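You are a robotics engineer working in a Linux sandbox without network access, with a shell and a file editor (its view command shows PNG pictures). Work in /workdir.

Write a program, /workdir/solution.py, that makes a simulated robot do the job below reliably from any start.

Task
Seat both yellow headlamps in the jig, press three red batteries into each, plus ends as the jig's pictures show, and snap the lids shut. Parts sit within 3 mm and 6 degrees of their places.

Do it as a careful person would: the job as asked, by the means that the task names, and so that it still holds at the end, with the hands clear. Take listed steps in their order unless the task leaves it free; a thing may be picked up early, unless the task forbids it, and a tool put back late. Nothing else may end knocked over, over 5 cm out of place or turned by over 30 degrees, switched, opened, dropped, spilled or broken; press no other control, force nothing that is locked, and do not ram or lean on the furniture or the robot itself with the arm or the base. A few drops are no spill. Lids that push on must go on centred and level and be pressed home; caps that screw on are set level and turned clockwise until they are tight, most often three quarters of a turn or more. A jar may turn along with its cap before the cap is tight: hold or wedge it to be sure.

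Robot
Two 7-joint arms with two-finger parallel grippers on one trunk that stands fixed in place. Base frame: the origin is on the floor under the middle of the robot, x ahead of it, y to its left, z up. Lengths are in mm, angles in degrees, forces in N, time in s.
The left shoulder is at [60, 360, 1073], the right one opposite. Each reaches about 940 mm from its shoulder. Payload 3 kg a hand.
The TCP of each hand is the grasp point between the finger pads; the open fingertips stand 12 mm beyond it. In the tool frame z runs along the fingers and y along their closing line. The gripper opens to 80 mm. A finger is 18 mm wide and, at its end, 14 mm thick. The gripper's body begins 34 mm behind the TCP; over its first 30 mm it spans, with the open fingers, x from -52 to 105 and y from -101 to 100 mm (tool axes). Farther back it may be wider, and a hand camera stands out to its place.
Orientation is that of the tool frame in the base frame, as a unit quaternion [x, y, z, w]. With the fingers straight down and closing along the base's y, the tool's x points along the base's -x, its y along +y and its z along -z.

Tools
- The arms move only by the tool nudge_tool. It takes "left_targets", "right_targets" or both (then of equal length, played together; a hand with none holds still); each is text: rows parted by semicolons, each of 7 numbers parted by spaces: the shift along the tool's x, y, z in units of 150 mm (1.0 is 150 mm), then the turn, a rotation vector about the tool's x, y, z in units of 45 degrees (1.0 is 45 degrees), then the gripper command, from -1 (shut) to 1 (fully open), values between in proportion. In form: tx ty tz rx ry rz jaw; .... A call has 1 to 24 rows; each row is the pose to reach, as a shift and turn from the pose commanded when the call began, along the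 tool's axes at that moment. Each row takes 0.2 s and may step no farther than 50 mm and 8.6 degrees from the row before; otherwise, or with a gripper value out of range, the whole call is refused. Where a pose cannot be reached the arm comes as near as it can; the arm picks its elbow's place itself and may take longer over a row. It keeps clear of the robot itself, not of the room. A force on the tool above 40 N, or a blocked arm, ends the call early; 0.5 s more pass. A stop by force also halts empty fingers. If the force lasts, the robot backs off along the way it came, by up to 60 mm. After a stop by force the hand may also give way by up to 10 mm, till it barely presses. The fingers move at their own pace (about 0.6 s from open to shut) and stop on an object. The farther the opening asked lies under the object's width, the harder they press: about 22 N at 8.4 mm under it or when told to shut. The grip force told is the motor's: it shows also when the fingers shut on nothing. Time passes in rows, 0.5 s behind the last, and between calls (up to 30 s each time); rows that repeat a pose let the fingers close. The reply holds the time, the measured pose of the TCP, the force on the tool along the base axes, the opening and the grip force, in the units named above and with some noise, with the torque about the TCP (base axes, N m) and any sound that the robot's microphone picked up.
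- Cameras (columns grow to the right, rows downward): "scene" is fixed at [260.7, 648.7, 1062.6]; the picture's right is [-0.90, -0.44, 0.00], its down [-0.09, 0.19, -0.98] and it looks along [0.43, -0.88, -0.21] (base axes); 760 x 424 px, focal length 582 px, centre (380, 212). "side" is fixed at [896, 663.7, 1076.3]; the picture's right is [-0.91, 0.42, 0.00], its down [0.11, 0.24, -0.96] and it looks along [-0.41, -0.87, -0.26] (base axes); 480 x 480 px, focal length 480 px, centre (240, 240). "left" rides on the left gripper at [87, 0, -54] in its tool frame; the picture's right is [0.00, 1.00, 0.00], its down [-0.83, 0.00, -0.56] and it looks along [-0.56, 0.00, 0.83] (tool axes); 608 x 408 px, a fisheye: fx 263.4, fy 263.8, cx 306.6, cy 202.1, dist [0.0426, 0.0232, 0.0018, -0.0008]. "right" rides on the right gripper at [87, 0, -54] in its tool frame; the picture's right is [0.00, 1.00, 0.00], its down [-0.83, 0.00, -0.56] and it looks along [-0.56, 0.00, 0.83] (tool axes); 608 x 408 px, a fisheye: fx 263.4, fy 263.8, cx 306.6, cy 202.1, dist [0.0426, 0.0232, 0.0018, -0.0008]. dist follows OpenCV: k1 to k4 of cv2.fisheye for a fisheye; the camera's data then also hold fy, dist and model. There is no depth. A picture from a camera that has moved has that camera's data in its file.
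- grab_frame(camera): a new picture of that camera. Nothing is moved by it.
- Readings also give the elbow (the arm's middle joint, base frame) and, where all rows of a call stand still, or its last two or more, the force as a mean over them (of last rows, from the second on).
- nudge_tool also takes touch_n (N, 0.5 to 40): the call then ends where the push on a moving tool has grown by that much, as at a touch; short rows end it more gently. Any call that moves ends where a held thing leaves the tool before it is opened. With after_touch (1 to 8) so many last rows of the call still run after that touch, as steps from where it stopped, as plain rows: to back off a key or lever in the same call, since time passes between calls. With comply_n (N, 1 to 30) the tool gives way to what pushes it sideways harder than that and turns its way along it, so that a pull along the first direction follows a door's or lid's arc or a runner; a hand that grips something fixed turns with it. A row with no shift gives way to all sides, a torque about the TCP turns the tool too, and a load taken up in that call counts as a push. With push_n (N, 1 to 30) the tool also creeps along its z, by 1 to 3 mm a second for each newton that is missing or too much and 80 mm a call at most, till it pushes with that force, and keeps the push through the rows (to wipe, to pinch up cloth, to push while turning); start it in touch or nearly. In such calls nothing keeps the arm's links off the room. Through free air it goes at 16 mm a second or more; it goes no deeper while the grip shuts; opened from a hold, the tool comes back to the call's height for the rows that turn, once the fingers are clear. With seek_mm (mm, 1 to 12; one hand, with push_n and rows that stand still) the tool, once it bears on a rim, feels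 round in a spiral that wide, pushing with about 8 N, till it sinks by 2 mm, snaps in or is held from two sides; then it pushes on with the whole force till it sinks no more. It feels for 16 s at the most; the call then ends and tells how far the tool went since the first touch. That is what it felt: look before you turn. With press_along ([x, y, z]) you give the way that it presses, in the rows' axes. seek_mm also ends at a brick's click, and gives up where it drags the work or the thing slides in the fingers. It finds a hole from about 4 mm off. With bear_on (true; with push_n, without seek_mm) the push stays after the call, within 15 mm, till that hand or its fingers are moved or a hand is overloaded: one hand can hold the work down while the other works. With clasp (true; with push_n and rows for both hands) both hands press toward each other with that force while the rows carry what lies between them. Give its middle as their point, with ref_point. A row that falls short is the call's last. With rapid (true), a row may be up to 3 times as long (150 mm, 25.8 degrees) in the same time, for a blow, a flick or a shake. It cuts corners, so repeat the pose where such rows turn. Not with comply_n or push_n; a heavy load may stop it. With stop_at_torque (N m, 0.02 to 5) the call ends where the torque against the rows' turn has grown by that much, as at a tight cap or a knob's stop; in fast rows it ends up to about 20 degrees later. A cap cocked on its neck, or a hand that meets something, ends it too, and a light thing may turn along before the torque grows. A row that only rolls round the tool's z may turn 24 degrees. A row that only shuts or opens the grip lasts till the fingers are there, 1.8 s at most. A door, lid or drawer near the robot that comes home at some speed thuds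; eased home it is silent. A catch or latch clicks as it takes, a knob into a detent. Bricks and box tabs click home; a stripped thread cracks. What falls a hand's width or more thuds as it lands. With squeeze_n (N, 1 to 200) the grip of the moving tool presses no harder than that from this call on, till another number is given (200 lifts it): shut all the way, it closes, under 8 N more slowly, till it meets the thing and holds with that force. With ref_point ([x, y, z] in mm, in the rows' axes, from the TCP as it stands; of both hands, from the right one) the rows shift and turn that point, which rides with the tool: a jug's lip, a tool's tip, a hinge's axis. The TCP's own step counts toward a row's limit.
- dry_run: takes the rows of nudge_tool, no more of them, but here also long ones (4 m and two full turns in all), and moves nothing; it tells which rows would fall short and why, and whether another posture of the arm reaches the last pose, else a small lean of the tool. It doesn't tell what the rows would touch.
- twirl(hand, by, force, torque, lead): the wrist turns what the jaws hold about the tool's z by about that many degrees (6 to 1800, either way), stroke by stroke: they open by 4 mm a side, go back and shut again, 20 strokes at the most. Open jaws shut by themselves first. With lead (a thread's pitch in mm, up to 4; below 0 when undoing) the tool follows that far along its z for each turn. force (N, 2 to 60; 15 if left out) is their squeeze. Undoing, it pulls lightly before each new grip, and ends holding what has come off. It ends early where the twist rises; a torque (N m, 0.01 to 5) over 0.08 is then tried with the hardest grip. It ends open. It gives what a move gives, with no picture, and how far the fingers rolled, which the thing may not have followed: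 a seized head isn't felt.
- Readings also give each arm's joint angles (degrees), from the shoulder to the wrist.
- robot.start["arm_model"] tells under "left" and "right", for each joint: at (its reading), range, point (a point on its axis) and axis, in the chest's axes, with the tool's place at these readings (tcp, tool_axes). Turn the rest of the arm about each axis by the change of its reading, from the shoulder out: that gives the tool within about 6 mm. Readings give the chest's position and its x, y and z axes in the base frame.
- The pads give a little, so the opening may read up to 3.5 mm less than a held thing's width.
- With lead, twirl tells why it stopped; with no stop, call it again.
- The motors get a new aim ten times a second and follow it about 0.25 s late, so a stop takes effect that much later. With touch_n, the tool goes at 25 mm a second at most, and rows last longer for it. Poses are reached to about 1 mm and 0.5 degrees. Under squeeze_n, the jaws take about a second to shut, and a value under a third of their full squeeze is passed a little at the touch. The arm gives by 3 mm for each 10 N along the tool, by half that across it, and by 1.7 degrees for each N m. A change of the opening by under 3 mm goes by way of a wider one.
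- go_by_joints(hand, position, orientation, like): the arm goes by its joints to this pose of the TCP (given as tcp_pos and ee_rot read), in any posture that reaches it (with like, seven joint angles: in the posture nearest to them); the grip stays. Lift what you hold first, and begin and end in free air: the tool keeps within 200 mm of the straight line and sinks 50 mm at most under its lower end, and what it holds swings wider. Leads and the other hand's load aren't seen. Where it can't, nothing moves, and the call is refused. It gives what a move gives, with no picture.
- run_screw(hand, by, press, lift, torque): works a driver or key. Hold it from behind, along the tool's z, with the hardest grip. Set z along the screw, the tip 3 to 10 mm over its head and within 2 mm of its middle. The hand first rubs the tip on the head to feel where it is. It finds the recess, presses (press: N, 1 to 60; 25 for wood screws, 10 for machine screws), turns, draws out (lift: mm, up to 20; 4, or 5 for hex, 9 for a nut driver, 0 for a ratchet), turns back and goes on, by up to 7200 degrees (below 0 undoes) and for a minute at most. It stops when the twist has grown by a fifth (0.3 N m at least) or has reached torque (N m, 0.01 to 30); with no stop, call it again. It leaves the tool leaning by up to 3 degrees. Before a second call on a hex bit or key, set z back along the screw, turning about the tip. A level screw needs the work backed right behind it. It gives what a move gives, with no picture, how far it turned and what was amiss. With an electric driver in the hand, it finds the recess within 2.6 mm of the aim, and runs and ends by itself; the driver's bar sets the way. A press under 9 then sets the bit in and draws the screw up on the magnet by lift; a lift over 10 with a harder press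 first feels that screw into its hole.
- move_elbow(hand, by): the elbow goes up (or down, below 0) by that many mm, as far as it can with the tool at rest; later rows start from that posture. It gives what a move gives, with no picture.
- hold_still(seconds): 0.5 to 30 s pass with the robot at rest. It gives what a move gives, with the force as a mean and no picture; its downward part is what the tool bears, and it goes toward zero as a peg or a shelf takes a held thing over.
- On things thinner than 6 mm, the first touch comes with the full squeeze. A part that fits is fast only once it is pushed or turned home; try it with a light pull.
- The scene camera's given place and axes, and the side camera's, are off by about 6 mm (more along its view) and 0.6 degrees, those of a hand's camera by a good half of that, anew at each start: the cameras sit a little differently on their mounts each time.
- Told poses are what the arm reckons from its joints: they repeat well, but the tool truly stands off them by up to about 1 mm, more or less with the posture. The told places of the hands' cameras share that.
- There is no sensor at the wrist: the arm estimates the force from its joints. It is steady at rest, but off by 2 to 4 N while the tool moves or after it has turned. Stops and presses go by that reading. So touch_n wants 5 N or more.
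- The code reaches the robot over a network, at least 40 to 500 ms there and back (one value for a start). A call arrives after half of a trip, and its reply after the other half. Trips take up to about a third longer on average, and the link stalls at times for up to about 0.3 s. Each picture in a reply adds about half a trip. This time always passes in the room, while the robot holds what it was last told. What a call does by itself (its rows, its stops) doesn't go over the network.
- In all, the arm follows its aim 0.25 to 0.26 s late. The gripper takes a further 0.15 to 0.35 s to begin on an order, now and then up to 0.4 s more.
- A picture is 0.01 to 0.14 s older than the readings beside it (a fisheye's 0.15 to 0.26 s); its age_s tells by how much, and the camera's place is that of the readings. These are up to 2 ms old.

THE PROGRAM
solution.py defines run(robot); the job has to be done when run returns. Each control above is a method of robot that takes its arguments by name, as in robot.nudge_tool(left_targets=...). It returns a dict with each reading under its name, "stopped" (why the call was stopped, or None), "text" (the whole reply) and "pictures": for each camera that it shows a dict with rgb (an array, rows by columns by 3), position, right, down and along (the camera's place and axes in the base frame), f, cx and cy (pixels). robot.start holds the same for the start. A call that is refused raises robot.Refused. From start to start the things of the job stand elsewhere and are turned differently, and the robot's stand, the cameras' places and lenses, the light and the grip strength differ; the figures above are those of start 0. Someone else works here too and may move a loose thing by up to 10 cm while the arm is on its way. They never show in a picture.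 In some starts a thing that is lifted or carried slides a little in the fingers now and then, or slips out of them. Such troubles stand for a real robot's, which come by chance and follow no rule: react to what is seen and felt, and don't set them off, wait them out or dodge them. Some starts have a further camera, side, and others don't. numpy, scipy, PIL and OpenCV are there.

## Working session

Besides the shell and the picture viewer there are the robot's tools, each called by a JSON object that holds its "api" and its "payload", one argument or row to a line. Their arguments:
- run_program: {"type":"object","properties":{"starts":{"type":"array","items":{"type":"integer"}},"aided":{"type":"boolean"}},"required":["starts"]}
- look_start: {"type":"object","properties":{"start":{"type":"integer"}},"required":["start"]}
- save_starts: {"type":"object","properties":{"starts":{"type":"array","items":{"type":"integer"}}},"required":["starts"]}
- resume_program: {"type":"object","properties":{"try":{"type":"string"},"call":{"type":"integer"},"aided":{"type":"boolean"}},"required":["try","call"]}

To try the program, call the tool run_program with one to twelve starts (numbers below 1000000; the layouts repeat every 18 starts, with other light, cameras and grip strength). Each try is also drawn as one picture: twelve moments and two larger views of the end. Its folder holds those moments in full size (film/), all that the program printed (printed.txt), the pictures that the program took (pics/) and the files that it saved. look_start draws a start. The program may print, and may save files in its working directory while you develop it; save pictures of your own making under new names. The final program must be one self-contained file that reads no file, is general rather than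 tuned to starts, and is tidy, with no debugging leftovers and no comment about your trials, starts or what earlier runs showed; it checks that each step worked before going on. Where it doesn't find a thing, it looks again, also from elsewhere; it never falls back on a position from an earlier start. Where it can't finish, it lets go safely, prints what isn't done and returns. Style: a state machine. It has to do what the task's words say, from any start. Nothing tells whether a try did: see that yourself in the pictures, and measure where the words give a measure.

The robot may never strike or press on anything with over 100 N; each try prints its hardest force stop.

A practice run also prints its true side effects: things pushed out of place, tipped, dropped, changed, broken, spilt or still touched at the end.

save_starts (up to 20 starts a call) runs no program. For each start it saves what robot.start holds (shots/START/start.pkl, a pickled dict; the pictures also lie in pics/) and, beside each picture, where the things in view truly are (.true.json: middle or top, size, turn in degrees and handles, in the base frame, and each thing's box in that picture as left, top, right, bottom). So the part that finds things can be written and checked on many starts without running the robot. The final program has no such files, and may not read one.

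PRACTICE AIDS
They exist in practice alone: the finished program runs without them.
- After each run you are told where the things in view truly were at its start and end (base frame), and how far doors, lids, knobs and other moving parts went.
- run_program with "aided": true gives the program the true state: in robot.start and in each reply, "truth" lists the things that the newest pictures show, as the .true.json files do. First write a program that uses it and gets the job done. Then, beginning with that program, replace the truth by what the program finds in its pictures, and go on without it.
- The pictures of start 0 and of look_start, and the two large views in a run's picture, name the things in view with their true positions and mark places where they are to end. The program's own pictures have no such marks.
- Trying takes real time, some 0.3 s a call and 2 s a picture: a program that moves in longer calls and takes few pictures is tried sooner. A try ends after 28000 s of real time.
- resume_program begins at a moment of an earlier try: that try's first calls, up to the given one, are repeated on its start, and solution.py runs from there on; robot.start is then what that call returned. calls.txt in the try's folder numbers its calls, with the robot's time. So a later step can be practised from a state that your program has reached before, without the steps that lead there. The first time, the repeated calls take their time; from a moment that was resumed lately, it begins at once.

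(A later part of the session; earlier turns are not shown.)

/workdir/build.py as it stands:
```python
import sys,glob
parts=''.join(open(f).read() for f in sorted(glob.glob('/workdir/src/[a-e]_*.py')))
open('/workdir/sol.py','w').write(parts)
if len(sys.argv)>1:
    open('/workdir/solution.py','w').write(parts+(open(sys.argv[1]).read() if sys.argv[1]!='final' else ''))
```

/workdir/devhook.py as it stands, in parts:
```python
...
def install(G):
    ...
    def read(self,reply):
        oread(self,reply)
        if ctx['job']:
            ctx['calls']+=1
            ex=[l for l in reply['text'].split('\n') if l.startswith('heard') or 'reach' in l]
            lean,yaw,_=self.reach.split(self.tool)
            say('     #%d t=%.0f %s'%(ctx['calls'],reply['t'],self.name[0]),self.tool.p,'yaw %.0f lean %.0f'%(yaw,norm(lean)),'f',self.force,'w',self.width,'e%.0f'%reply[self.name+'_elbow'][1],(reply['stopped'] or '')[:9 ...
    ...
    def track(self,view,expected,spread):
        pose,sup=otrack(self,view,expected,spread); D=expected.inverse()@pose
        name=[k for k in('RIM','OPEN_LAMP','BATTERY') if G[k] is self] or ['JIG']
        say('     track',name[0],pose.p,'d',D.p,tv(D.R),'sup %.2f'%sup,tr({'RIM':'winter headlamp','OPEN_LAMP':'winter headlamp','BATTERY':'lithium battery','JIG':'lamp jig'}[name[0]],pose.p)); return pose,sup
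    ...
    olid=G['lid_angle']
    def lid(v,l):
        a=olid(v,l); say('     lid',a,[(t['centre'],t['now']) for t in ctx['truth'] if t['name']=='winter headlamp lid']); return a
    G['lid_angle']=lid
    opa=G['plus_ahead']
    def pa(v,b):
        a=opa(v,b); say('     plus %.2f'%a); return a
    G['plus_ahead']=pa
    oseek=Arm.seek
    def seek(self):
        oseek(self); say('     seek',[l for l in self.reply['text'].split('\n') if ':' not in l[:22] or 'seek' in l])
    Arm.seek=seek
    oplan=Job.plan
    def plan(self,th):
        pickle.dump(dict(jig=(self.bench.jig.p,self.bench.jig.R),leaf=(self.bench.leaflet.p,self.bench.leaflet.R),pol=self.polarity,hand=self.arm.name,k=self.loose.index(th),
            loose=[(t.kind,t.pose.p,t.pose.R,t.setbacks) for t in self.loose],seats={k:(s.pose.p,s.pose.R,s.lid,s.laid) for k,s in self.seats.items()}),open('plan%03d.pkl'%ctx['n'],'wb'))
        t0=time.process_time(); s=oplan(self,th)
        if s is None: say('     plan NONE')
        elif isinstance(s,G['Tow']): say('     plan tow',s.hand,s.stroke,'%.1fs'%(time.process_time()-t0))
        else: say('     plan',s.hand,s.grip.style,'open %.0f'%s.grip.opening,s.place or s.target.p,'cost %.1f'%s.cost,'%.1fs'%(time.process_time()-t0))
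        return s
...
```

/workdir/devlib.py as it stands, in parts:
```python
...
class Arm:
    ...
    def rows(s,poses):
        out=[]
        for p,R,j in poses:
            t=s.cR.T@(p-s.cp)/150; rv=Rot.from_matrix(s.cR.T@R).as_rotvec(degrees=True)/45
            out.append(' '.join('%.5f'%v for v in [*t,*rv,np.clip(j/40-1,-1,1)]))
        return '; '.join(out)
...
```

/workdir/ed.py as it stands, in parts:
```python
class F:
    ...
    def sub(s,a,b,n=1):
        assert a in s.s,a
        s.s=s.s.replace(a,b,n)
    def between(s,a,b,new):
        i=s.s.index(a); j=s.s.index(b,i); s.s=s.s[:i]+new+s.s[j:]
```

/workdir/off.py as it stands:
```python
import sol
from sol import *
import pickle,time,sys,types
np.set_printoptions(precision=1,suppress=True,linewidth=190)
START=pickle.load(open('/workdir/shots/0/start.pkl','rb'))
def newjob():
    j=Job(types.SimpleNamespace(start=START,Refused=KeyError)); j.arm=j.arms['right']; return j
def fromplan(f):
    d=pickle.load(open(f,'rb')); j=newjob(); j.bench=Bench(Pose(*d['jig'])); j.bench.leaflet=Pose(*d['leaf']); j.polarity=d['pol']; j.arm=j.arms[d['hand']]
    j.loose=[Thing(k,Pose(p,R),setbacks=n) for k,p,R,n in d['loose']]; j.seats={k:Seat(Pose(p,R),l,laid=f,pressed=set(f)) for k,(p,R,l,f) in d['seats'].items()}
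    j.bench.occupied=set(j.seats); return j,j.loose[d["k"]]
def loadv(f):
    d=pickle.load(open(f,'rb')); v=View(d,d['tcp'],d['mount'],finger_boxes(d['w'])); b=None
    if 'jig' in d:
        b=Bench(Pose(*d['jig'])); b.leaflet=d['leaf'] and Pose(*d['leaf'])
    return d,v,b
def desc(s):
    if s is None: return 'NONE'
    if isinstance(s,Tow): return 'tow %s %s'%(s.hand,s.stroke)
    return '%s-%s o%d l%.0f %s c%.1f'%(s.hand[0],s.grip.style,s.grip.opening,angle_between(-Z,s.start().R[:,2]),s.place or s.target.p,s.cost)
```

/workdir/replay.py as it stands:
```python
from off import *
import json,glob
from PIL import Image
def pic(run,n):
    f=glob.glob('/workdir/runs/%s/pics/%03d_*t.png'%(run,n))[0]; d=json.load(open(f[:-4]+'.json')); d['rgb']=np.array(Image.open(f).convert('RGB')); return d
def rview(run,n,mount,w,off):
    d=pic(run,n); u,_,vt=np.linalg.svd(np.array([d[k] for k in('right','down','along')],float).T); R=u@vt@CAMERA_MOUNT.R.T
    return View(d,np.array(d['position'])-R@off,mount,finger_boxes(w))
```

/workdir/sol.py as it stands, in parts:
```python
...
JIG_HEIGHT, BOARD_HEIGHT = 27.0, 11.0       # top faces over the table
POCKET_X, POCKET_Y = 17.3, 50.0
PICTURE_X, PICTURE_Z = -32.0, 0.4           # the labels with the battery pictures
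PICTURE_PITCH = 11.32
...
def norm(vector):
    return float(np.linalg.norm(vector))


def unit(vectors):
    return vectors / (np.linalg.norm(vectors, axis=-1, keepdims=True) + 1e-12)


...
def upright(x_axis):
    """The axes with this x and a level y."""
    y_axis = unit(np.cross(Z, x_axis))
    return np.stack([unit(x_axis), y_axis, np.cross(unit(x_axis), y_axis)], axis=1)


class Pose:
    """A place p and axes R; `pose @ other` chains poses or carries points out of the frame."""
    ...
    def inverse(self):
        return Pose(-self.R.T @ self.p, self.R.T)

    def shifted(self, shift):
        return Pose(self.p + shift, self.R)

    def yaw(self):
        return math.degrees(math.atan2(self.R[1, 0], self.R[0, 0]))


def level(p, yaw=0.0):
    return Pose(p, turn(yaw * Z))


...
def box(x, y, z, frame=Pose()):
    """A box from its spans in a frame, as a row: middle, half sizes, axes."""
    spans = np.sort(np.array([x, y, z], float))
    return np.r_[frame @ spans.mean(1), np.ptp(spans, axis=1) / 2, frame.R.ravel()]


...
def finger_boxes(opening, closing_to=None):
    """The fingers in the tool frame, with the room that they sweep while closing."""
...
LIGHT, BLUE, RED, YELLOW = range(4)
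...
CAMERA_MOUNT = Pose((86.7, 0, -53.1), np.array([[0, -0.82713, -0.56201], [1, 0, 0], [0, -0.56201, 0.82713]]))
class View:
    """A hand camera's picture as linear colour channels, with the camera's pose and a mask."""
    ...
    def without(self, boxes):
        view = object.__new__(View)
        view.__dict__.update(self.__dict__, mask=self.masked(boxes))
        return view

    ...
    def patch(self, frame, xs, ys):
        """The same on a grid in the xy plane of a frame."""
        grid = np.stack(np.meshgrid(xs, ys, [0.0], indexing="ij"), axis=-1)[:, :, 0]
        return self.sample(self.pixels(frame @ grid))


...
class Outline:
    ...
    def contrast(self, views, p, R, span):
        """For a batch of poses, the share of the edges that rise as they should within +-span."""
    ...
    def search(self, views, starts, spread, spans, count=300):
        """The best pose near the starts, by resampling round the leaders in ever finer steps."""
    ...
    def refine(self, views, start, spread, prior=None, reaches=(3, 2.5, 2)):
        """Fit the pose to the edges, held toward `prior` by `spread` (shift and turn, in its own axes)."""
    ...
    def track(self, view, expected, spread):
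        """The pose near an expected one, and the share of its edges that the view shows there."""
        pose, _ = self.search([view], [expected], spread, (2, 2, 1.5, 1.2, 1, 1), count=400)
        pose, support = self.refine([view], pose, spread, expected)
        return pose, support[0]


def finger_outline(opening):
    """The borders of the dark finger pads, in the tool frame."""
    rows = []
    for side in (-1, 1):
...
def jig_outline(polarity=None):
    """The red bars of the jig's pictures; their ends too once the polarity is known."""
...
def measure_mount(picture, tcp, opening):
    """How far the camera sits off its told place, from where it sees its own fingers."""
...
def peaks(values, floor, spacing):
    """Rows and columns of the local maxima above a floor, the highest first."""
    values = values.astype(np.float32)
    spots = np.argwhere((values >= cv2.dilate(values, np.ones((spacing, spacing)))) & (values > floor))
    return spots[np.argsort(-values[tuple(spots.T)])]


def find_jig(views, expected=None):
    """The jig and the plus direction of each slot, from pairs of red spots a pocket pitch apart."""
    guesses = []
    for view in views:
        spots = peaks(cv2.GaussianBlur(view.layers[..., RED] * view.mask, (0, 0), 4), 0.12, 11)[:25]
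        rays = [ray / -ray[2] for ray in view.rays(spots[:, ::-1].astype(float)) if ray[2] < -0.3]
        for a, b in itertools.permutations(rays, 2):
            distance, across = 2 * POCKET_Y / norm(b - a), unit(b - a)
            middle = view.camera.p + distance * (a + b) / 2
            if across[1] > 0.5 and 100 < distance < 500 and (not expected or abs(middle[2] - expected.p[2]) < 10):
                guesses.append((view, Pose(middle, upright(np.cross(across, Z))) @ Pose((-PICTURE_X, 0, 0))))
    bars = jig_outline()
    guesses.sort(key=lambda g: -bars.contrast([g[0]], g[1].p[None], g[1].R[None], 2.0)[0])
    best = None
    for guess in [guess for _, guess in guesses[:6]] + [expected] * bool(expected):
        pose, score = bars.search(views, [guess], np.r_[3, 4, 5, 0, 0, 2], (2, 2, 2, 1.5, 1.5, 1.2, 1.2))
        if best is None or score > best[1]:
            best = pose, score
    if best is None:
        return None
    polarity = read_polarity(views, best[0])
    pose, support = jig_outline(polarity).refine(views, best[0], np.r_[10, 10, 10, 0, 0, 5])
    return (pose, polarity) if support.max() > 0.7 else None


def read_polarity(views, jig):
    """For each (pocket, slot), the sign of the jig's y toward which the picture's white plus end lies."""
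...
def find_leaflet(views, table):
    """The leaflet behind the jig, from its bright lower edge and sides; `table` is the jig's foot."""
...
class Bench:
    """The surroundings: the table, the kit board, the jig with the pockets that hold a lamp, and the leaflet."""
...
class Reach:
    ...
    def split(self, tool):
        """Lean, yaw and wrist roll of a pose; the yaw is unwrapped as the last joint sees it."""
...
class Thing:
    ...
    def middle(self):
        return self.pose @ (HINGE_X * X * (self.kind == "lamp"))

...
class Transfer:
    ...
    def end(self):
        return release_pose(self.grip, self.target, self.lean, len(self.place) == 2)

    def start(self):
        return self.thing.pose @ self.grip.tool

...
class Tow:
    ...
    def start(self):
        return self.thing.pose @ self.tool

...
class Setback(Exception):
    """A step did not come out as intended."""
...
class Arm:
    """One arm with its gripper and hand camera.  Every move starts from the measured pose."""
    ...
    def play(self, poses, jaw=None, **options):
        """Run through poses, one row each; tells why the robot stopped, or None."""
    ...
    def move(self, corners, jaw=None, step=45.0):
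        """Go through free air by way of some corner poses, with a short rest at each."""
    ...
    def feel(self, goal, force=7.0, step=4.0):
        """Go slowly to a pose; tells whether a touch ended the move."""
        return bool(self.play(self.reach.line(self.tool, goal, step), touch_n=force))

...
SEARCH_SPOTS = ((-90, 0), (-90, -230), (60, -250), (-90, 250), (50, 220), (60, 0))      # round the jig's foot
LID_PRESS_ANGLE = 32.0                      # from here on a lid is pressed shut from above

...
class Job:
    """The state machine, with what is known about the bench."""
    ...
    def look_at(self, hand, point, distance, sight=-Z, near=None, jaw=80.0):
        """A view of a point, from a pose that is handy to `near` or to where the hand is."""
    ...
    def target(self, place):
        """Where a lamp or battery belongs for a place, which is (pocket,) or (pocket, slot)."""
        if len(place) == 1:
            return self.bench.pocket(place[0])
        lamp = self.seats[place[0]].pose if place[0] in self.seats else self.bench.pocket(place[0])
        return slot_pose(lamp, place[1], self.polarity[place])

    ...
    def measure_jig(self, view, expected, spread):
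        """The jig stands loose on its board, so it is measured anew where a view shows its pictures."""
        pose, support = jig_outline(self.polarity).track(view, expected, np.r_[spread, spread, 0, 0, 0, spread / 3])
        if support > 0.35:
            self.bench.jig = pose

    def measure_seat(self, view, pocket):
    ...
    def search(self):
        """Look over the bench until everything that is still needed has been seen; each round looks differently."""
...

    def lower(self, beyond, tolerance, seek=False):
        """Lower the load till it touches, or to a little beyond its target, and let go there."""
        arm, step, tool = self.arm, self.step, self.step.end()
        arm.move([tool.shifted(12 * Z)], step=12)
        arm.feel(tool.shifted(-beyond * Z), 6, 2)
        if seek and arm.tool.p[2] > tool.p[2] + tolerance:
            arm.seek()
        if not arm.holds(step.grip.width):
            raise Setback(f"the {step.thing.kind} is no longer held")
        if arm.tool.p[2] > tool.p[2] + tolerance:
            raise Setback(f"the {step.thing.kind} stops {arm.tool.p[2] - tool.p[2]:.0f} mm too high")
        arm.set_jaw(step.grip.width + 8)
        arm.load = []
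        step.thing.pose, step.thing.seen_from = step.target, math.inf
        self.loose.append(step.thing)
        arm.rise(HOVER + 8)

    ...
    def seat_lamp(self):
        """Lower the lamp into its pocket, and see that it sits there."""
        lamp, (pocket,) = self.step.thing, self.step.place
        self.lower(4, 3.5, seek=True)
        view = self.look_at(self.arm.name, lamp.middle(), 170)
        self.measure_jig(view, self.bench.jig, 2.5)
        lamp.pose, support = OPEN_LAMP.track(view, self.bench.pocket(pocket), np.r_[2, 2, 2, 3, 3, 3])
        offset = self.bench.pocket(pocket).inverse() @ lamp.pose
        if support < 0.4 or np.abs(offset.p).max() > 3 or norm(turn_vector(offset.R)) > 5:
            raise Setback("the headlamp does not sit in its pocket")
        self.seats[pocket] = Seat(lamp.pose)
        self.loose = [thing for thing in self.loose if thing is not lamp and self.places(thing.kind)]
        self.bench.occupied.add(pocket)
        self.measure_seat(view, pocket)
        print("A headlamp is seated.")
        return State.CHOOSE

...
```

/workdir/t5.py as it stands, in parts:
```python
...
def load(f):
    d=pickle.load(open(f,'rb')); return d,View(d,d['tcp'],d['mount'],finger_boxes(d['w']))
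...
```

```bash
cd /workdir && cat ed.py && cp -r src src_v2 && python - <<'E'
from ed import F
with F('a') as f:
    f.sub("POCKET_X, POCKET_Y = 17.3, 50.0","POCKET_X, POCKET_Y = 16.7, 50.0")
with F('b') as f:
    f.sub('''        """The pose near an expected one, and the share of its edges that the view shows there."""
        pose, _ = self.search([view], [expected], spread, (2, 2, 1.5, 1.2, 1, 1), count=400)
        pose, support = self.refine([view], pose, spread, expected)
        return pose, support[0]
''','''        """The pose near an expected one, and the share of its edges that the view shows there.
        Glare can feign edges, so a fit that lies far off has to be clearly the better one."""
        def merit(fit):
            return fit[1][0] - 0.01 * norm((expected.inverse() @ fit[0].p) / np.maximum(spread[:3], 0.1)) ** 2

        found, _ = self.search([view], [expected], spread, (2, 2, 1.5, 1.2, 1, 1), count=400)
        pose, support = max((self.refine([view], start, spread, expected) for start in (found, expected)), key=merit)
        return pose, support[0]
''')
    f.sub('''        pose, score = bars.search(views, [guess], np.r_[3, 4, 5, 0, 0, 2], (2, 2, 2, 1.5, 1.5, 1.2, 1.2))
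''','''        starts = [guess @ Pose(rows * PICTURE_PITCH * X) for rows in (-1, 0, 1)]
        pose, score = bars.search(views, starts, np.r_[3, 4, 5, 0, 0, 2], (2, 2, 2, 1.5, 1.5, 1.2, 1.2), count=600)
''')
with F('d') as f:
    f.sub('''    def seek(self):
        """Bear down lightly and feel about until the load sinks in."""
        self.play([self.tool] * 3, push_n=8, seek_mm=6, press_along=(-self.tool.R[2]).tolist())

''','')
with F('e') as f:
    f.sub('''LID_PRESS_ANGLE = 32.0 ''','''POCKET_TRIES = ((0, 0), (-1.2, 0), (1.2, 0), (0, 1.8), (0, -1.8), (-2.3, 0), (2.3, 0))   # round a lamp's target
LID_PRESS_ANGLE = 32.0 ''')
    f.sub('''        """The jig stands loose on its board, so it is measured anew where a view shows its pictures."""
        pose, support = jig_outline(self.polarity).track(view, expected, np.r_[spread, spread, 0, 0, 0, spread / 3])
        if support > 0.35:
''','''        """The jig stands loose on its board, so it is measured anew where a view shows its pictures.
        Their rows look alike, so a large shift is believed only from a view of them all."""
        pose, support = jig_outline(self.polarity).track(view, expected, np.r_[spread, spread, 0, 0, 0, spread / 3])
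        if support > (0.35 if norm(pose.p - expected.p) < 4 else 0.75):
''')
    f.sub('''    def lower(self, beyond, tolerance, seek=False):
        """Lower the load till it touches, or to a little beyond its target, and let go there."""
        arm, step, tool = self.arm, self.step, self.step.end()
        arm.move([tool.shifted(12 * Z)], step=12)
        arm.feel(tool.shifted(-beyond * Z), 6, 2)
        if seek and arm.tool.p[2] > tool.p[2] + tolerance:
            arm.seek()
''','''    def lower(self, beyond, tolerance, tries=((0, 0),)):
        """Lower the load till it touches, or to a little beyond its target, and let go there.
        Where it stops too high, it is lifted for the next try: sliding it about would drag the jig along."""
        arm, step = self.arm, self.step
        for x, y in tries:
            tool = step.end().shifted(step.target.R @ (x, y, 0))
            arm.move([tool.shifted(12 * Z)], step=12)
            arm.feel(tool.shifted(-beyond * Z), 6, 2)
            if arm.tool.p[2] <= tool.p[2] + tolerance:
                break
''')
    f.sub("self.lower(4, 3.5, seek=True)\n        view = self.look_at(self.arm.name, lamp.middle(), 170)","self.lower(4, 3, POCKET_TRIES)\n        view = self.look_at(self.arm.name, lamp.pose.p, 170)")
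s=open('devhook.py').read(); i=s.index("    oseek=Arm.seek"); j=s.index("    oplan=Job.plan"); open('devhook.py','w').write(s[:i]+s[j:])
E
python build.py && python - <<'E'
from replay import *
import glob
off=np.array([85.9,-.1,-53.4]); mount=np.array([-2.1,2.3,3.6])
v=rview('027_start7021',133,mount,80,off)
for x in (699,709,713,719,722):
    t=time.time(); f=find_jig([v],level((x,120.5,766.3),1.3)); print(x,'find',f and (f[0].p,round(f[0].yaw(),1)),'%.1fs'%(time.time()-t))
# first views of every logged run
for r in sorted(glob.glob('runs/02[2-58]_*')):
    ds=[pickle.load(open(r+'/v%03d.pkl'%k,'rb')) for k in (1,2,3,4,5)]
    m={d['hand']:d['mount'] for d in ds[2:4]}
    vs=[View(d,d['tcp'],m[d['hand']],finger_boxes(d['w'])) for d in ds[:4]]
    a=find_jig(vs[:2]); c=find_jig(vs[2:],a[0]); print(r[5:],a[0].p-ds[4]['jig'][0],c[0].p-ds[4]['jig'][0],list(c[1].values()))
E
```

```text
class F:
    def __init__(s,n): s.p='/workdir/src/'+{'a':'a_geometry','b':'b_vision','c':'c_planning','d':'d_arm','e':'e_job'}[n]+'.py'; s.s=open(s.p).read()
    def __enter__(s): return s
    def __exit__(s,t,*a):
        if t is None: open(s.p,'w').write(s.s)
    def sub(s,a,b,n=1):
        assert a in s.s,a
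        s.s=s.s.replace(a,b,n)
    def between(s,a,b,new):
        i=s.s.index(a); j=s.s.index(b,i); s.s=s.s[:i]+new+s.s[j:]
699 find (array([707.7, 122.8, 767.5]), 2.0) 0.1s
709 find (array([707.7, 122.8, 767.5]), 2.0) 0.1s
713 find (array([707.7, 122.8, 767.5]), 2.0) 0.1s
719 find (array([707.7, 122.8, 767.5]), 2.0) 0.1s
722 find (array([707.7, 122.8, 767.5]), 2.0) 0.1sTraceback (most recent call last):
  File "<stdin>", line 12, in <module>
TypeError: 'NoneType' object is not subscriptable
```

```bash
cd /workdir && cat > tmp/fj.py <<'E'
from replay import *
import glob,importlib.util
sp=importlib.util.spec_from_file_location('old','/workdir/final_v2.py'); old=importlib.util.module_from_spec(sp); sys.modules['old']=old; sp.loader.exec_module(old)
for r in sorted(glob.glob('runs/02[2-58]_*')):
    ds=[pickle.load(open(r+'/v%03d.pkl'%k,'rb')) for k in (1,2,3,4,5)]
    if 'jig' not in ds[4] or ds[4]['state']!='locate': print(r,'skip'); continue
    m={d['hand']:d['mount'] for d in ds[2:4]}
    vs=[View(d,d['tcp'],m[d['hand']],finger_boxes(d['w'])) for d in ds[:4]]
    out=[]
    for fj in (old.find_jig,find_jig):
        a=fj(vs[:2]); c=a and fj(vs[2:],a[0]); out+=[a and a[0].p-ds[4]['jig'][0],c and c[0].p-ds[4]['jig'][0]]
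    print(r[5:],*out)
E
PYTHONPATH=. python tmp/fj.py
```

```text
Traceback (most recent call last):
  File "/workdir/tmp/fj.py", line 1, in <module>
    from replay import *
  File "/workdir/replay.py", line 1, in <module>
    from off import *
  File "/workdir/off.py", line 1, in <module>
    import sol
  File "/workdir/sol.py", line 20, in <module>
    import cv2
ModuleNotFoundError: No module named 'cv2'
```

```bash
cd /workdir && python - < tmp/fj.py
```

```text
022_start5 [0. 0. 0.] None [ 0.  0. -0.] None
runs/022_start6 skip
runs/022_start7 skip
runs/022_start8 skip
023_start10 [ 1.1 -1.4 -3.2] [0. 0. 0.] [ 1.  -1.4 -3.2] [-0. -0.  0.]
023_start11 [ 0.9  0.9 -0.5] [0. 0. 0.] [ 0.9  0.9 -0.5] [ 0. -0. -0.]
023_start12 [ 0.  -0.8 -0.1] [0. 0. 0.] [ 0.  -0.8 -0.1] [ 0. -0. -0.]
023_start13 [ 0.8  0.3 -0.5] [0. 0. 0.] [ 0.9  0.3 -0.5] [ 0.  0. -0.]
023_start23 [ 1.9 -2.7  0.7] [0. 0. 0.] [ 2.  -2.7  0.7] [-0. -0. -0.]
023_start27 [ 0.6 -0.1 -2.2] [0. 0. 0.] [ 0.6 -0.1 -2.2] [-0.  0.  0.]
024_start14 [1.1 0.6 0.3] [0. 0. 0.] [1.1 0.6 0.3] [-0. -0. -0.]
024_start15 [-0.4 -1.3  0.2] [0. 0. 0.] [-0.4 -1.3  0.2] [0. 0. 0.]
024_start16 [ 1.8 -1.3 -2.9] [0. 0. 0.] [ 1.8 -1.3 -2.9] [ 0. -0.  0.]
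024_start18 [ 2.4 -0.1 -4. ] [0. 0. 0.] [ 2.4 -0.1 -4. ] [ 0.  0. -0.]
024_start38 [-1.9 -0.3 -0.2] [0. 0. 0.] [-1.9 -0.3 -0.2] [-0. -0.  0.]
024_start53 [-5.8  6.5 10.3] [0. 0. 0.] None None
025_start22 [-0.8 -0.4 -1.7] [0. 0. 0.] [-0.8 -0.4 -1.7] [-0.  0.  0.]
025_start24 [-2.  -0.2  1.1] [0. 0. 0.] None None
025_start28 [ 1.   0.6 -1.1] [0. 0. 0.] [ 1.   0.6 -1.1] [ 0. -0. -0.]
028_start7021 [-3.  -1.2  1.7] [0. 0. 0.] [-3.  -1.3  1.7] [-0. -0.  0.]
```

```bash
cd /workdir && python - <<'E'
from replay import *
import glob
t=[]
for r in ('runs/024_start53','runs/025_start24'):
    ds=[pickle.load(open(r+'/v%03d.pkl'%k,'rb')) for k in (1,2,3,4,5)]
    m={d['hand']:d['mount'] for d in ds[2:4]}
    views=[View(d,d['tcp'],m[d['hand']],finger_boxes(d['w'])) for d in ds[:2]]; J=Pose(*ds[4]['jig'])
    guesses=[]
    for view,d in zip(views,ds):
        spots = peaks(cv2.GaussianBlur(view.layers[..., RED] * view.mask, (0, 0), 4), 0.12, 11)[:25]
        im=d['rgb'][...,::-1].copy()
        for s in spots: cv2.circle(im,(int(s[1]),int(s[0])),2,(0,255,0),-1)
        t.append(im)
        rays = [ray / -ray[2] for ray in view.rays(spots[:, ::-1].astype(float)) if ray[2] < -0.3]
        for a, b in itertools.permutations(rays, 2):
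            distance, across = 2 * POCKET_Y / norm(b - a), unit(b - a)
            middle = view.camera.p + distance * (a + b) / 2
            if across[1] > 0.5 and 100 < distance < 500:
                guesses.append((view, Pose(middle, upright(np.cross(across, Z))) @ Pose((-PICTURE_X, 0, 0))))
    bars = jig_outline()
    guesses.sort(key=lambda g: -bars.contrast([g[0]], g[1].p[None], g[1].R[None], 2.0)[0])
    print(r,len(guesses),'true score',bars.contrast(views,J.p[None],J.R[None],1.2)*100)
    for v,g in guesses[:6]:
        o=[]
        for starts,c in (([g],300),([g @ Pose(k * PICTURE_PITCH * X) for k in (-1, 0, 1)],600)):
            pose, score = bars.search(views, starts, np.r_[3, 4, 5, 0, 0, 2], (2, 2, 2, 1.5, 1.5, 1.2, 1.2), count=c)
            p2,s=jig_outline(read_polarity(views,pose)).refine(views,pose,np.r_[10,10,10,0,0,5])
            o+=[pose.p-J.p,round(float(score),2),p2.p-J.p,s*100,'|']
        print('  ',g.p-J.p,round(g.yaw()),'|',*o)
cv2.imwrite('tmp/m4.png',np.vstack([np.hstack(t[:2]),np.hstack(t[2:])]))
E
```

```text
runs/024_start53 39 true score [23.1]
   [-0.8  4.   5.6] 2 | [-5.9 -0.3 10. ] 0.32 [-5.8  6.5 10.3] [85.7 10.7] | [-5.8 -0.9  9.7] 0.32 [-6.8 -5.1 10.7] [32.1 54.8] |
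   [-1.3  1.7 -3.3] 1 | [-5.8 -1.8  9.7] 0.32 [-6.7 -5.  10.6] [33.3 53.6] | [-5.4 -1.1  9.3] 0.32 [-6.5 -4.9 10.3] [34.5 54.8] |
   [256.3 -36.2 -37.8] -10 | [259.7 -38.7 -39.1] 0.04 [259.7 -35.5 -37.4] [ 0.  33.3] | [257.4 -39.5 -37.1] 0.04 [259.2 -35.8 -36.9] [ 0.  34.7] |
   [-162.6   16.1  122.5] 12 | [-163.8   19.8  123.9] 0.06 [-162.6   19.7  123. ] [11.3  8.5] | [-175.2   17.9  123.9] 0.08 [-175.1   16.6  121.8] [15.8  2.4] |
   [-111.5  134.3  175.2] 58 | [-105.4  143.8  172.8] 0.1 [-115.7  152.4  178.5] [23.8  0. ] | [-99.7 137.2 166.2] 0.1 [-102.8  140.   167.3] [14.3  0. ] |
   [-120.9  175.   184.8] 52 | [-124.4  176.5  198.7] 0.07 [-123.2  174.6  196.5] [15.  0.] | [-122.8  157.6  191. ] 0.09 [-125.1  159.9  190.7] [14.3  0. ] |
runs/025_start24 47 true score [19.1]
   [-0.6 -3.3 -1.8] 0 | [-6.9 -1.7  8.8] 0.24 [-2.  -0.2  1.1] [88.1 40.5] | [-7.6 -2.5  9.9] 0.24 [-8.3 -5.1 10.1] [35.7 57.1] |
   [ 1.2 -2.1  1.5] -1 | [-6.9 -2.   9.1] 0.24 [-8.4 -5.2 10.1] [35.7 57.1] | [-6.8 -1.6  8.9] 0.24 [-1.9 -0.2  1. ] [89.3 41.7] |
   [-137.7  170.4  216. ] 48 | [-138.8  172.7  222.3] 0.08 [-151.2  184.5  230. ] [11.8  0. ] | [-139.5  156.3  217.3] 0.08 [-138.1  156.   215.1] [19.  0.] |
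   [ 523.6   42.9 -140.7] -19 | [ 516.5   42.4 -136. ] 0.03 [ 527.4   40.6 -136.5] [ 7.1 59.5] | [ 508.2   39.  -131.4] 0.03 [ 526.    41.1 -135. ] [ 7.1 58.3] |
   [292.1 -96.2 -25. ] -12 | [292.  -97.6 -24.4] 0.03 [300.4 -95.5 -26.8] [ 0.  28.6] | [292.6 -97.6 -24.7] 0.03 [301.9 -95.4 -27.6] [ 0.  27.4] |
   [-120.2   50.7   73.3] 56 | [-122.1   54.3   67. ] 0.06 [-119.4   55.5   65.5] [ 7.1 16.7] | [-106.3   57.4   58.3] 0.09 [-109.2   58.7   57.6] [11.9 25. ] |
```

View /workdir/tmp/m4.png

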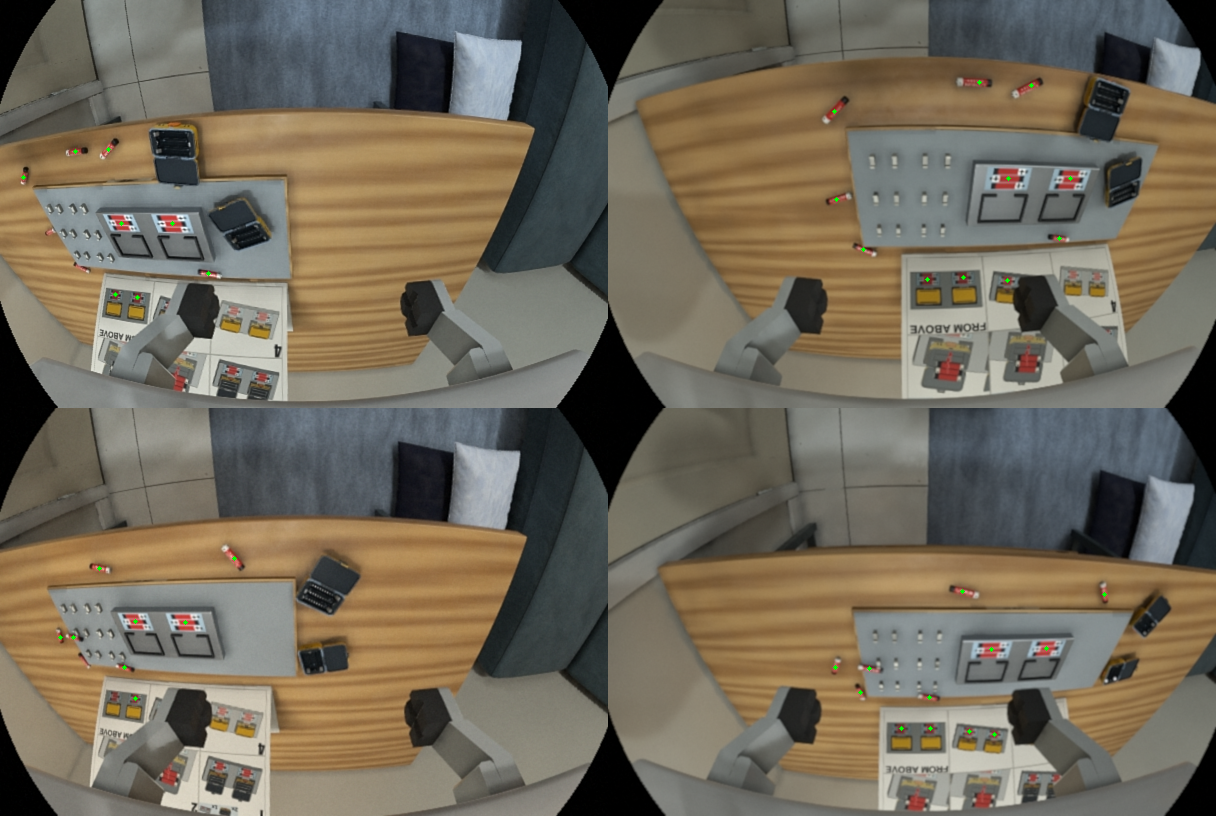

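```bash
cd /workdir && python - <<'E'
from ed import F
with F('e') as f:
    f.sub('''        found = find_jig(views)
        if not found:
            raise Setback("the jig is not seen")''','''        found = find_jig(views[:1]) or find_jig(views[1:])
        if not found:
            raise Setback("the jig is not seen")''')
E
python build.py; ls shots | wc -l; python - <<'E'
from replay import *
import glob,json
errs=[]
for r in sorted(glob.glob('shots/*/start.pkl'),key=lambda p:int(p.split('/')[1])):
    s=pickle.load(open(r,'rb')); n=int(r.split('/')[1]); T=None
    for f in glob.glob('shots/%d/**/*.true.json'%n,recursive=True):
        tj=json.load(open(f)); tj=tj if isinstance(tj,list) else tj.get('things',[])
        for t in tj:
            if t['name']=='lamp jig': T=np.array(t['centre'])+(0,0,4.5)
    out=[]
    for h in('left','right'):
        p=s['pictures'][h]; m,sup=measure_mount(p,s[h+'_tcp_pos'],80); v=View(p,s[h+'_tcp_pos'],m,finger_boxes(80)); a=find_jig([v])
        out.append(a and (a[0].p-T if T is not None else a[0].p)); out.append('m%.2f'%sup)
    print(n,*out)
E
```

```text
18
0 [-1.2 -0.3 -1.8] m0.96 [-1.3 -1.   0.2] m0.99
1 [-1.1  0.5 -1.6] m0.97 [-1.4 -0.8  1.8] m0.99
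2 [1.1 0.5 3.3] m0.99 None m1.00
3 [-2.8 -1.9 -0.2] m1.00 [-1.5 -1.2  1.5] m1.00
4 [-1.2  0.3  3.3] m0.71 [-1.  -1.9  0.7] m1.00
5 [-2.3 -0.4  2.1] m0.99 [ 0.6 -0.1  0.9] m1.00
6 [-1.1  0.7  1.8] m1.00 [ 1.7 -2.   0.1] m1.00
7 [2.  1.7 0.6] m1.00 [-0.7 -1.   4.3] m0.87
8 [1.8 0.7 0.8] m0.93 [-0.4  0.1  0.3] m0.85
9 None m1.00 [-0.3 -1.8  2.6] m0.99
10 None m0.82 [ 2.3 -1.6 -1.4] m0.79
11 [ 1.9  0.5 -0.3] m1.00 [-0.1 -0.1  1.8] m1.00
12 [-3.  -0.6  0.7] m1.00 [ 0.4 -1.7  2.1] m1.00
13 [0.5 1.2 1.2] m1.00 [ 0.1 -0.1  0.7] m1.00
14 [1.2 1.  2.4] m0.98 [-1.5 -1.4  2.7] m1.00
15 [-0.8 -0.6  2. ] m0.93 [-2.  -1.4  1.1] m0.99
16 [-1.7 -0.3 -1.6] m1.00 [ 1.2 -2.7 -1.5] m0.82
17 [-4.2 -0.7  0.9] m0.90 [-1.5 -1.3  1.4] m1.00
```

```bash
cd /workdir && python - <<'E'
from replay import *
import glob,os
off=np.array([85.9,0,-53.4])
for r in sorted(glob.glob('runs/02[2-8]_*')):
    run=r[5:]; ns=sorted((int(os.path.basename(f)[:3]),os.path.basename(f)[4:-4]) for f in glob.glob(r+'/pics/*t.png') if not os.path.basename(f).startswith('000'))[:4]
    if [h for _,h in ns]!=['left','right','left','right']: print(run,'skip',ns); continue
    m={}
    for n,h in ns[:2]:
        p=pic(run,n); u,_,vt=np.linalg.svd(np.array([p[k] for k in('right','down','along')],float).T); R=u@vt@CAMERA_MOUNT.R.T
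        m[h]=measure_mount(p,np.array(p['position'])-R@off,80)
    vs=[rview(run,n,m[h][0],80,off) for n,h in ns]
    a,b=find_jig(vs[:1]),find_jig(vs[1:2]); c=find_jig(vs[2:],(a or b)[0])
    print(run.ljust(15),'mount %.2f %.2f'%(m['left'][1],m['right'][1]),c and c[0].p,a and c and a[0].p-c[0].p,b and c and b[0].p-c[0].p,c and list(c[1].values())==[1,-1,1]*2)
E
```

```text
022_start5      mount 0.96 1.00 None None None None
022_start6      mount 1.00 1.00 [717.6  20.1 765.8] [-3.   0.1  2.2] [ 1.4 -2.8  0.2] True
022_start7      mount 1.00 0.85 [717.4 -80.8 767.4] [1.2 3.1 0.2] [ 1.  -0.9  2.2] True
022_start8      mount 0.90 0.85 [718.3 -30.1 767.5] [0.6 0.4 0.4] [-3.2  0.9 -0.6] True
023_start10     mount 0.84 0.79 [718.9  68.8 765.9] None [-1.4 -1.3 -1.1] True
023_start11     mount 1.00 1.00 [767.7 -31.2 765.3] [1.8 2.4 0.7] [-2.9  0.4  3.3] True
023_start12     mount 1.00 1.00 [718.2  19.  765.4] [-3.4  0.6  2.2] [-1.7 -0.9  2.3] True
023_start13     mount 1.00 1.00 [717.5  69.9 767.3] [0.1 0.4 1.2] [-0.1  1.1 -0.7] True
023_start23     mount 0.79 1.00 [717.6  19.2 766.5] [-1.5  1.5  5.9] [ 1.6 -2.1 -0.4] True
023_start27     mount 1.00 0.94 [818.1  71.2 766.8] None [ 0.2 -1.3 -0.3] True
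024_start14     mount 1.00 1.00 [767.4  69.8 767.1] [0.8 0.7 2.2] [-0.7 -0.4  1.5] True
024_start15     mount 0.93 1.00 [716.9 -79.9 767.4] [-0.6 -1.5  1.3] [-0.1 -0.2 -1.4] True
024_start16     mount 1.00 0.82 [717.   18.4 765.9] [-0.8  2.8 -0.3] [-0.  -1.4 -2.6] True
024_start18     mount 1.00 1.00 [718.1 -81.3 765.9] [2.6 2.5 0.1] [-1.8 -1.  -0.7] True
024_start38     mount 1.00 1.00 [767.4 -32.  768.1] None [-3.1  2.4 -1.2] True
024_start53     mount 0.74 0.84 [717.9  18.3 765.9] [-1.4  3.6  7.1] [-0.6 -0.8 -0.3] True
025_start22     mount 1.00 1.00 [718.   20.2 766.7] [-2.5 -0.7 -0.3] [-1.1  0.3 -1.2] True
025_start24     mount 1.00 0.99 None None None None
025_start28     mount 1.00 1.00 None None None None
026_start1000   mount 1.00 0.68 [717.9  69.9 764.2] [-2.7  1.9  1.7] [-1.4 -1.4  6. ] True
026_start2001   mount 0.79 1.00 None None None None
026_start3002   mount 0.99 1.00 [766.8  69.6 767.2] [-4.1  1.1 -1.3] [-0.1 -0.2  1.8] True
026_start4003   mount 1.00 1.00 [716.1 -80.9 768.4] [ 0.1 -0.7  1. ] [-0.3  2.5  0.3] True
026_start5004   mount 1.00 0.99 [717.  -81.  766.6] [ 1.   0.1 -0.5] [-0.2  0.6 -1.4] True
026_start6005   mount 0.96 1.00 [768.9 -30.9 764.5] [-2.8  1.3  3.3] [-3.  -1.5  1.1] True
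027_start10014  mount 0.97 1.00 [718.1  19.9 766.7] [-3.1 -0.3  0.2] [-2.3  0.   1.2] True
027_start11006  mount 1.00 1.00 None None None None
027_start12015  mount 1.00 0.96 [817.3  68.4 766.3] [-2.   2.1  0.8] [ 0.9 -1.   1.6] True
027_start7021   mount 1.00 1.00 [717.2 119.3 765.2] [-2.6 -0.8  2.4] [-3.8 -0.8  2.5] True
027_start8012   mount 0.81 0.74 [767.3 -30.1 767.2] [-3.  -0.8  4.9] [-0.9 -0.1  2. ] True
027_start9005   mount 1.00 0.96 [716.4  19.4 767.8] [ 1.9  0.1 -0.8] [-4.1  2.5  3.3] True
028_start7021   mount 1.00 1.00 [717.2 119.3 765.2] [-2.5 -0.8  2.4] [-3.9 -1.   2.7] True
```

```bash
cd /workdir && python - <<'E'
from replay import *
import glob,os
off=np.array([85.9,0,-53.4]); t=[]
for run in ('022_start5','025_start24','025_start28','026_start2001','027_start11006'):
    r='runs/'+run; ns=sorted((int(os.path.basename(f)[:3]),os.path.basename(f)[4:-4]) for f in glob.glob(r+'/pics/*t.png') if not os.path.basename(f).startswith('000'))[:6]
    print(run,ns)
    m={}
    for n,h in ns[:2]:
        p=pic(run,n); u,_,vt=np.linalg.svd(np.array([p[k] for k in('right','down','along')],float).T); R=u@vt@CAMERA_MOUNT.R.T
        m[h]=measure_mount(p,np.array(p['position'])-R@off,80)
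    vs=[rview(run,n,m[h][0],80,off) for n,h in ns[:4]]
    fs=[find_jig([v]) for v in vs]
    print('   ',*[f and (f[0].p,round(f[0].yaw(),1)) for f in fs])
    a=fs[0] or fs[1]
    for e in (a[0],None):
        c=find_jig(vs[2:],e); print('   joint',c and c[0].p)
    t.append(np.hstack([cv2.resize(pic(run,n)['rgb'][...,::-1],None,fx=.5,fy=.5,interpolation=cv2.INTER_AREA) for n,h in ns[:4]]))
cv2.imwrite('tmp/m4.png',np.vstack(t))
E
```

```text
022_start5 [(1, 'left'), (2, 'right'), (6, 'left'), (11, 'right'), (15, 'left'), (16, 'right')]
    (array([713.7,  19. , 768.3]), 0.3) (array([718.9,  20.8, 767.1]), 0.5) (array([715.2,  20.4, 766.4]), 0.2) (array([719.6,  19.8, 767. ]), 0.2)
   joint None
   joint [715.2  20.3 766.4]
025_start24 [(1, 'left'), (2, 'right'), (6, 'left'), (11, 'right'), (14, 'right'), (18, 'right')]
    (array([714.7,  20.6, 767.8]), 0.1) (array([718.6,  17.3, 769.9]), -0.5) (array([716.6,  22.3, 766.8]), -0.0) (array([719.4,  18.1, 767.3]), -0.4)
   joint None
   joint None
025_start28 [(1, 'left'), (2, 'right'), (7, 'left'), (12, 'right'), (15, 'right'), (20, 'left')]
    (array([720.3,  70. , 763.6]), 0.4) (array([718.7,  68.7, 766.1]), -0.3) (array([717.1,  69.3, 765.3]), 0.5) (array([719.8,  67.9, 766. ]), -0.3)
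   joint None
   joint [718.3  69.8 765. ]
026_start2001 [(1, 'left'), (2, 'right'), (5, 'left'), (10, 'right'), (14, 'right'), (16, 'right')]
    (array([716.6,  20.8, 766.6]), -0.1) (array([718. ,  16.1, 770.4]), -0.5) (array([717. ,  21. , 767.7]), -0.2) (array([719.3,  18.7, 766.3]), -0.4)
   joint None
   joint None
027_start11006 [(1, 'left'), (2, 'right'), (6, 'left'), (11, 'right'), (14, 'right'), (16, 'right')]
    (array([717.9, -28.5, 763.7]), -0.0) (array([715.6, -34.7, 766.5]), -0.6) (array([717. , -28.3, 767.1]), 0.1) (array([718.6, -33.2, 766.7]), -0.5)
   joint None
   joint None
```

```bash
cd /workdir && python - <<'E'
from replay import *
import glob,os,importlib.util
sp=importlib.util.spec_from_file_location('old','/workdir/final_v2.py'); old=importlib.util.module_from_spec(sp); sys.modules['old']=old; sp.loader.exec_module(old)
off=np.array([85.9,0,-53.4]); rows=[]
for r in sorted(glob.glob('runs/0[12][0-9]_*')):
    run=r[5:]; ns=sorted((int(os.path.basename(f)[:3]),os.path.basename(f)[4:-4]) for f in glob.glob(r+'/pics/*t.png') if not os.path.basename(f).startswith('000'))[:4]
    if [h for _,h in ns]!=['left','right','left','right'] or ns[0][0]!=1: continue
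    m={}
    for n,h in ns[:2]:
        p=pic(run,n); u,_,vt=np.linalg.svd(np.array([p[k] for k in('right','down','along')],float).T); R=u@vt@CAMERA_MOUNT.R.T
        m[h]=measure_mount(p,np.array(p['position'])-R@off,80)
    vs=[rview(run,n,m[h][0],80,off) for n,h in ns]
    a=find_jig(vs[:1]) or find_jig(vs[1:2]); s=[find_jig([v],a[0]) for v in vs[2:]]; c=old.find_jig(vs[2:],a[0])
    if not all(s): print(run,'single missing',[bool(x) for x in s]); continue
    w=lambda p:np.r_[(p[0]+7.2)%50-25,(p[1]+5)%50-25,p[2]-766.5]
    rows.append(np.r_[w(s[0][0].p),w(s[1][0].p),w((s[0][0].p+s[1][0].p)/2),w(c[0].p) if c else [np.nan]*3])
    if not(list(s[0][1].values())==list(s[1][1].values())==[1,-1,1]*2): print(run,'POL')
a=np.array(rows); np.set_printoptions(precision=2); print(len(a),np.isnan(a[:,9]).sum()); print(np.nanmean(a,0)); print(np.nanstd(a,0)); print(np.nanmax(np.abs(a-np.nanmean(a,0)),0))
E
```

```text
45 2
[-0.66  0.52  0.78  0.05 -1.06 -0.06 -0.3  -0.27  0.36 -0.21 -0.51 -0.4 ]
[0.87 0.89 0.61 1.02 1.01 0.4  0.46 0.41 0.33 0.63 0.87 1.24]
[2.04 2.2  2.02 1.92 2.37 1.02 0.94 1.19 1.23 1.8  2.78 3.88]
```

```bash
cd /workdir && python --version && python - <<'E'
from ed import F
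with F('b') as f:
    f.between('def find_jig(','def find_leaflet(','''def find_jig(view, expected=None):
    """The jig's pose or None, from pairs of red spots a pocket pitch apart."""
    spots = peaks(cv2.GaussianBlur(view.layers[..., RED] * view.mask, (0, 0), 4), 0.12, 11)[:25]
    rays = [ray / -ray[2] for ray in view.rays(spots[:, ::-1].astype(float)) if ray[2] < -0.3]
    bars, guesses, fits = jig_outline(), [], []
    for a, b in itertools.permutations(rays, 2):
        distance, across = 2 * POCKET_Y / norm(b - a), unit(b - a)
        middle = view.camera.p + distance * (a + b) / 2
        if across[1] > 0.5 and 100 < distance < 500 and (not expected or abs(middle[2] - expected.p[2]) < 15):
            guesses.append(Pose(middle, upright(np.cross(across, Z))) @ Pose((-PICTURE_X, 0, 0)))
    guesses.sort(key=lambda guess: -bars.contrast([view], guess.p[None], guess.R[None], 2.0)[0])
    for guess in guesses[:6] + [expected] * bool(expected):
        starts = [guess @ Pose(rows * PICTURE_PITCH * X) for rows in (-1, 0, 1)]
        fits.append(bars.search([view], starts, np.r_[3, 4, 5, 0, 0, 2], (2, 2, 2, 1.5, 1.5, 1.2, 1.2), count=600))
    pose, score = max(fits, key=lambda fit: fit[1], default=(None, 0))
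    find_jig.score=score
    if score < 0.0001:
        return None
    pose, support = jig_outline(read_polarity([(view, pose)])).refine([view], pose, np.r_[10, 10, 10, 0, 0, 5])
    find_jig.support=support[0]; find_jig.pose=pose
    return pose if support[0] > 0.7 else None


def read_polarity(sightings):
    """For each (pocket, slot), the sign of the jig's y toward which the picture's white plus end lies.
    Each sighting is a view with the jig's pose in it."""
    polarity, ends = {}, np.array([15, 17, 19, 21.0])
    for pocket, slot in itertools.product((0, 1), (0, 1, 2)):
        row = Pose((PICTURE_X + (slot - 1) * PICTURE_PITCH, (2 * pocket - 1) * POCKET_Y, 0))
        patches = [view.patch(jig @ row, np.arange(-3, 4.0), np.r_[-ends, ends]) for view, jig in sightings]
        lighter = sum((values[..., LIGHT] * np.repeat([-1, 1], 4)).sum() for values, seen in patches if seen.all())
        polarity[pocket, slot] = 1 if lighter > 0 else -1
    return polarity


''')
with F('e') as f:
    f.between('        found = find_jig(views[:1])','        for view in views + close:','''        jig = find_jig(views[0]) or find_jig(views[1])
        if not jig:
            raise Setback("the jig is not seen")
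        self.bench = Bench(jig)
        self.bench.leaflet = find_leaflet(views, self.bench.table)
        close = [self.look_at(hand, jig @ (-20, 0, 0), 190, jig.R @ (0.3, side, -1))
                 for hand, side in (("left", -0.4), ("right", 0.4))]
        sightings = [(view, pose) for view in close if (pose := find_jig(view, jig))]
        if not sightings:
            raise Setback("the jig is not seen from close by")
        *middle, yaw = np.mean([np.r_[pose.p, pose.yaw()] for _, pose in sightings], axis=0)
        self.bench = Bench(level(middle, yaw))
        self.bench.leaflet = find_leaflet(views + close, self.bench.table)
        if not self.bench.leaflet:
            raise Setback("the leaflet is not seen")
        self.polarity = read_polarity(sightings)
''')
    f.sub('''        found = find_jig([view], before)
        if found:
            self.measure_jig(view, Pose(np.r_[found[0].p[:2], before.p[2]], found[0].R), 2)''','''        found = find_jig(view, before)
        if found:
            self.measure_jig(view, Pose(np.r_[found.p[:2], before.p[2]], found.R), 2)''')
E
python build.py; python - <<'E'
from replay import *
import glob,os
off=np.array([85.9,0,-53.4]); true=[]; false=[]; close=[]
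for r in sorted(glob.glob('runs/0[12][0-9]_*')):
    run=r[5:]; ns=sorted((int(os.path.basename(f)[:3]),os.path.basename(f)[4:-4]) for f in glob.glob(r+'/pics/*t.png') if not os.path.basename(f).startswith('000'))[:4]
    if [h for _,h in ns]!=['left','right','left','right'] or ns[0][0]!=1: continue
    m={}
    for n,h in ns[:2]:
        p=pic(run,n); u,_,vt=np.linalg.svd(np.array([p[k] for k in('right','down','along')],float).T); R=u@vt@CAMERA_MOUNT.R.T
        m[h]=measure_mount(p,np.array(p['position'])-R@off,80)
    vs=[rview(run,n,m[h][0],80,off) for n,h in ns]
    J=find_jig(vs[2]); close.append((find_jig.score,find_jig.support))
    for v in vs[:2]:
        find_jig.pose=None; find_jig(v)
        if find_jig.pose: (true if norm(find_jig.pose.p-J.p)<15 else false).append((find_jig.score,find_jig.support))
        find_jig.pose=None; find_jig(v.without([box((-60,60),(-110,110),(-5,5),J)]))
        if find_jig.pose: false.append((find_jig.score,find_jig.support))
np.set_printoptions(precision=2)
for n,a in(('true',true),('false',false),('close',close)):
    a=np.array(a); print(n,len(a),np.sort(a[:,0])[[0,1,2,3,-4,-3,-2,-1]],np.sort(a[:,1])[[0,1,2,3,-4,-3,-2,-1]])
a=np.array(false); print(a[a[:,1]>.55]); a=np.array(true); print(a[(a[:,0]<.3)|(a[:,1]<.8)])
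E
```

```text
Python 3.13.15
true 90 [0.18 0.19 0.2  0.21 0.53 0.55 0.57 0.57] [0.63 0.64 0.64 0.69 0.98 0.98 0.99 0.99]
false 90 [0.1  0.1  0.1  0.1  0.16 0.17 0.17 0.18] [0.05 0.06 0.06 0.06 0.29 0.3  0.31 0.31]
close 45 [0.86 0.87 0.87 0.87 0.93 0.93 0.93 0.93] [1. 1. 1. 1. 1. 1. 1. 1.]
[]
[[0.22 0.7 ]
 [0.2  0.64]
 [0.3  0.94]
 [0.28 0.81]
 [0.3  0.87]
 [0.21 0.64]
 [0.29 0.95]
 [0.29 0.81]
 [0.18 0.69]
 [0.28 0.82]
 [0.29 0.82]
 [0.19 0.63]
 [0.29 0.88]
 [0.3  0.85]
 [0.25 0.74]
 [0.26 0.77]
 [0.26 0.79]
 [0.26 0.82]
 [0.26 0.77]]
```

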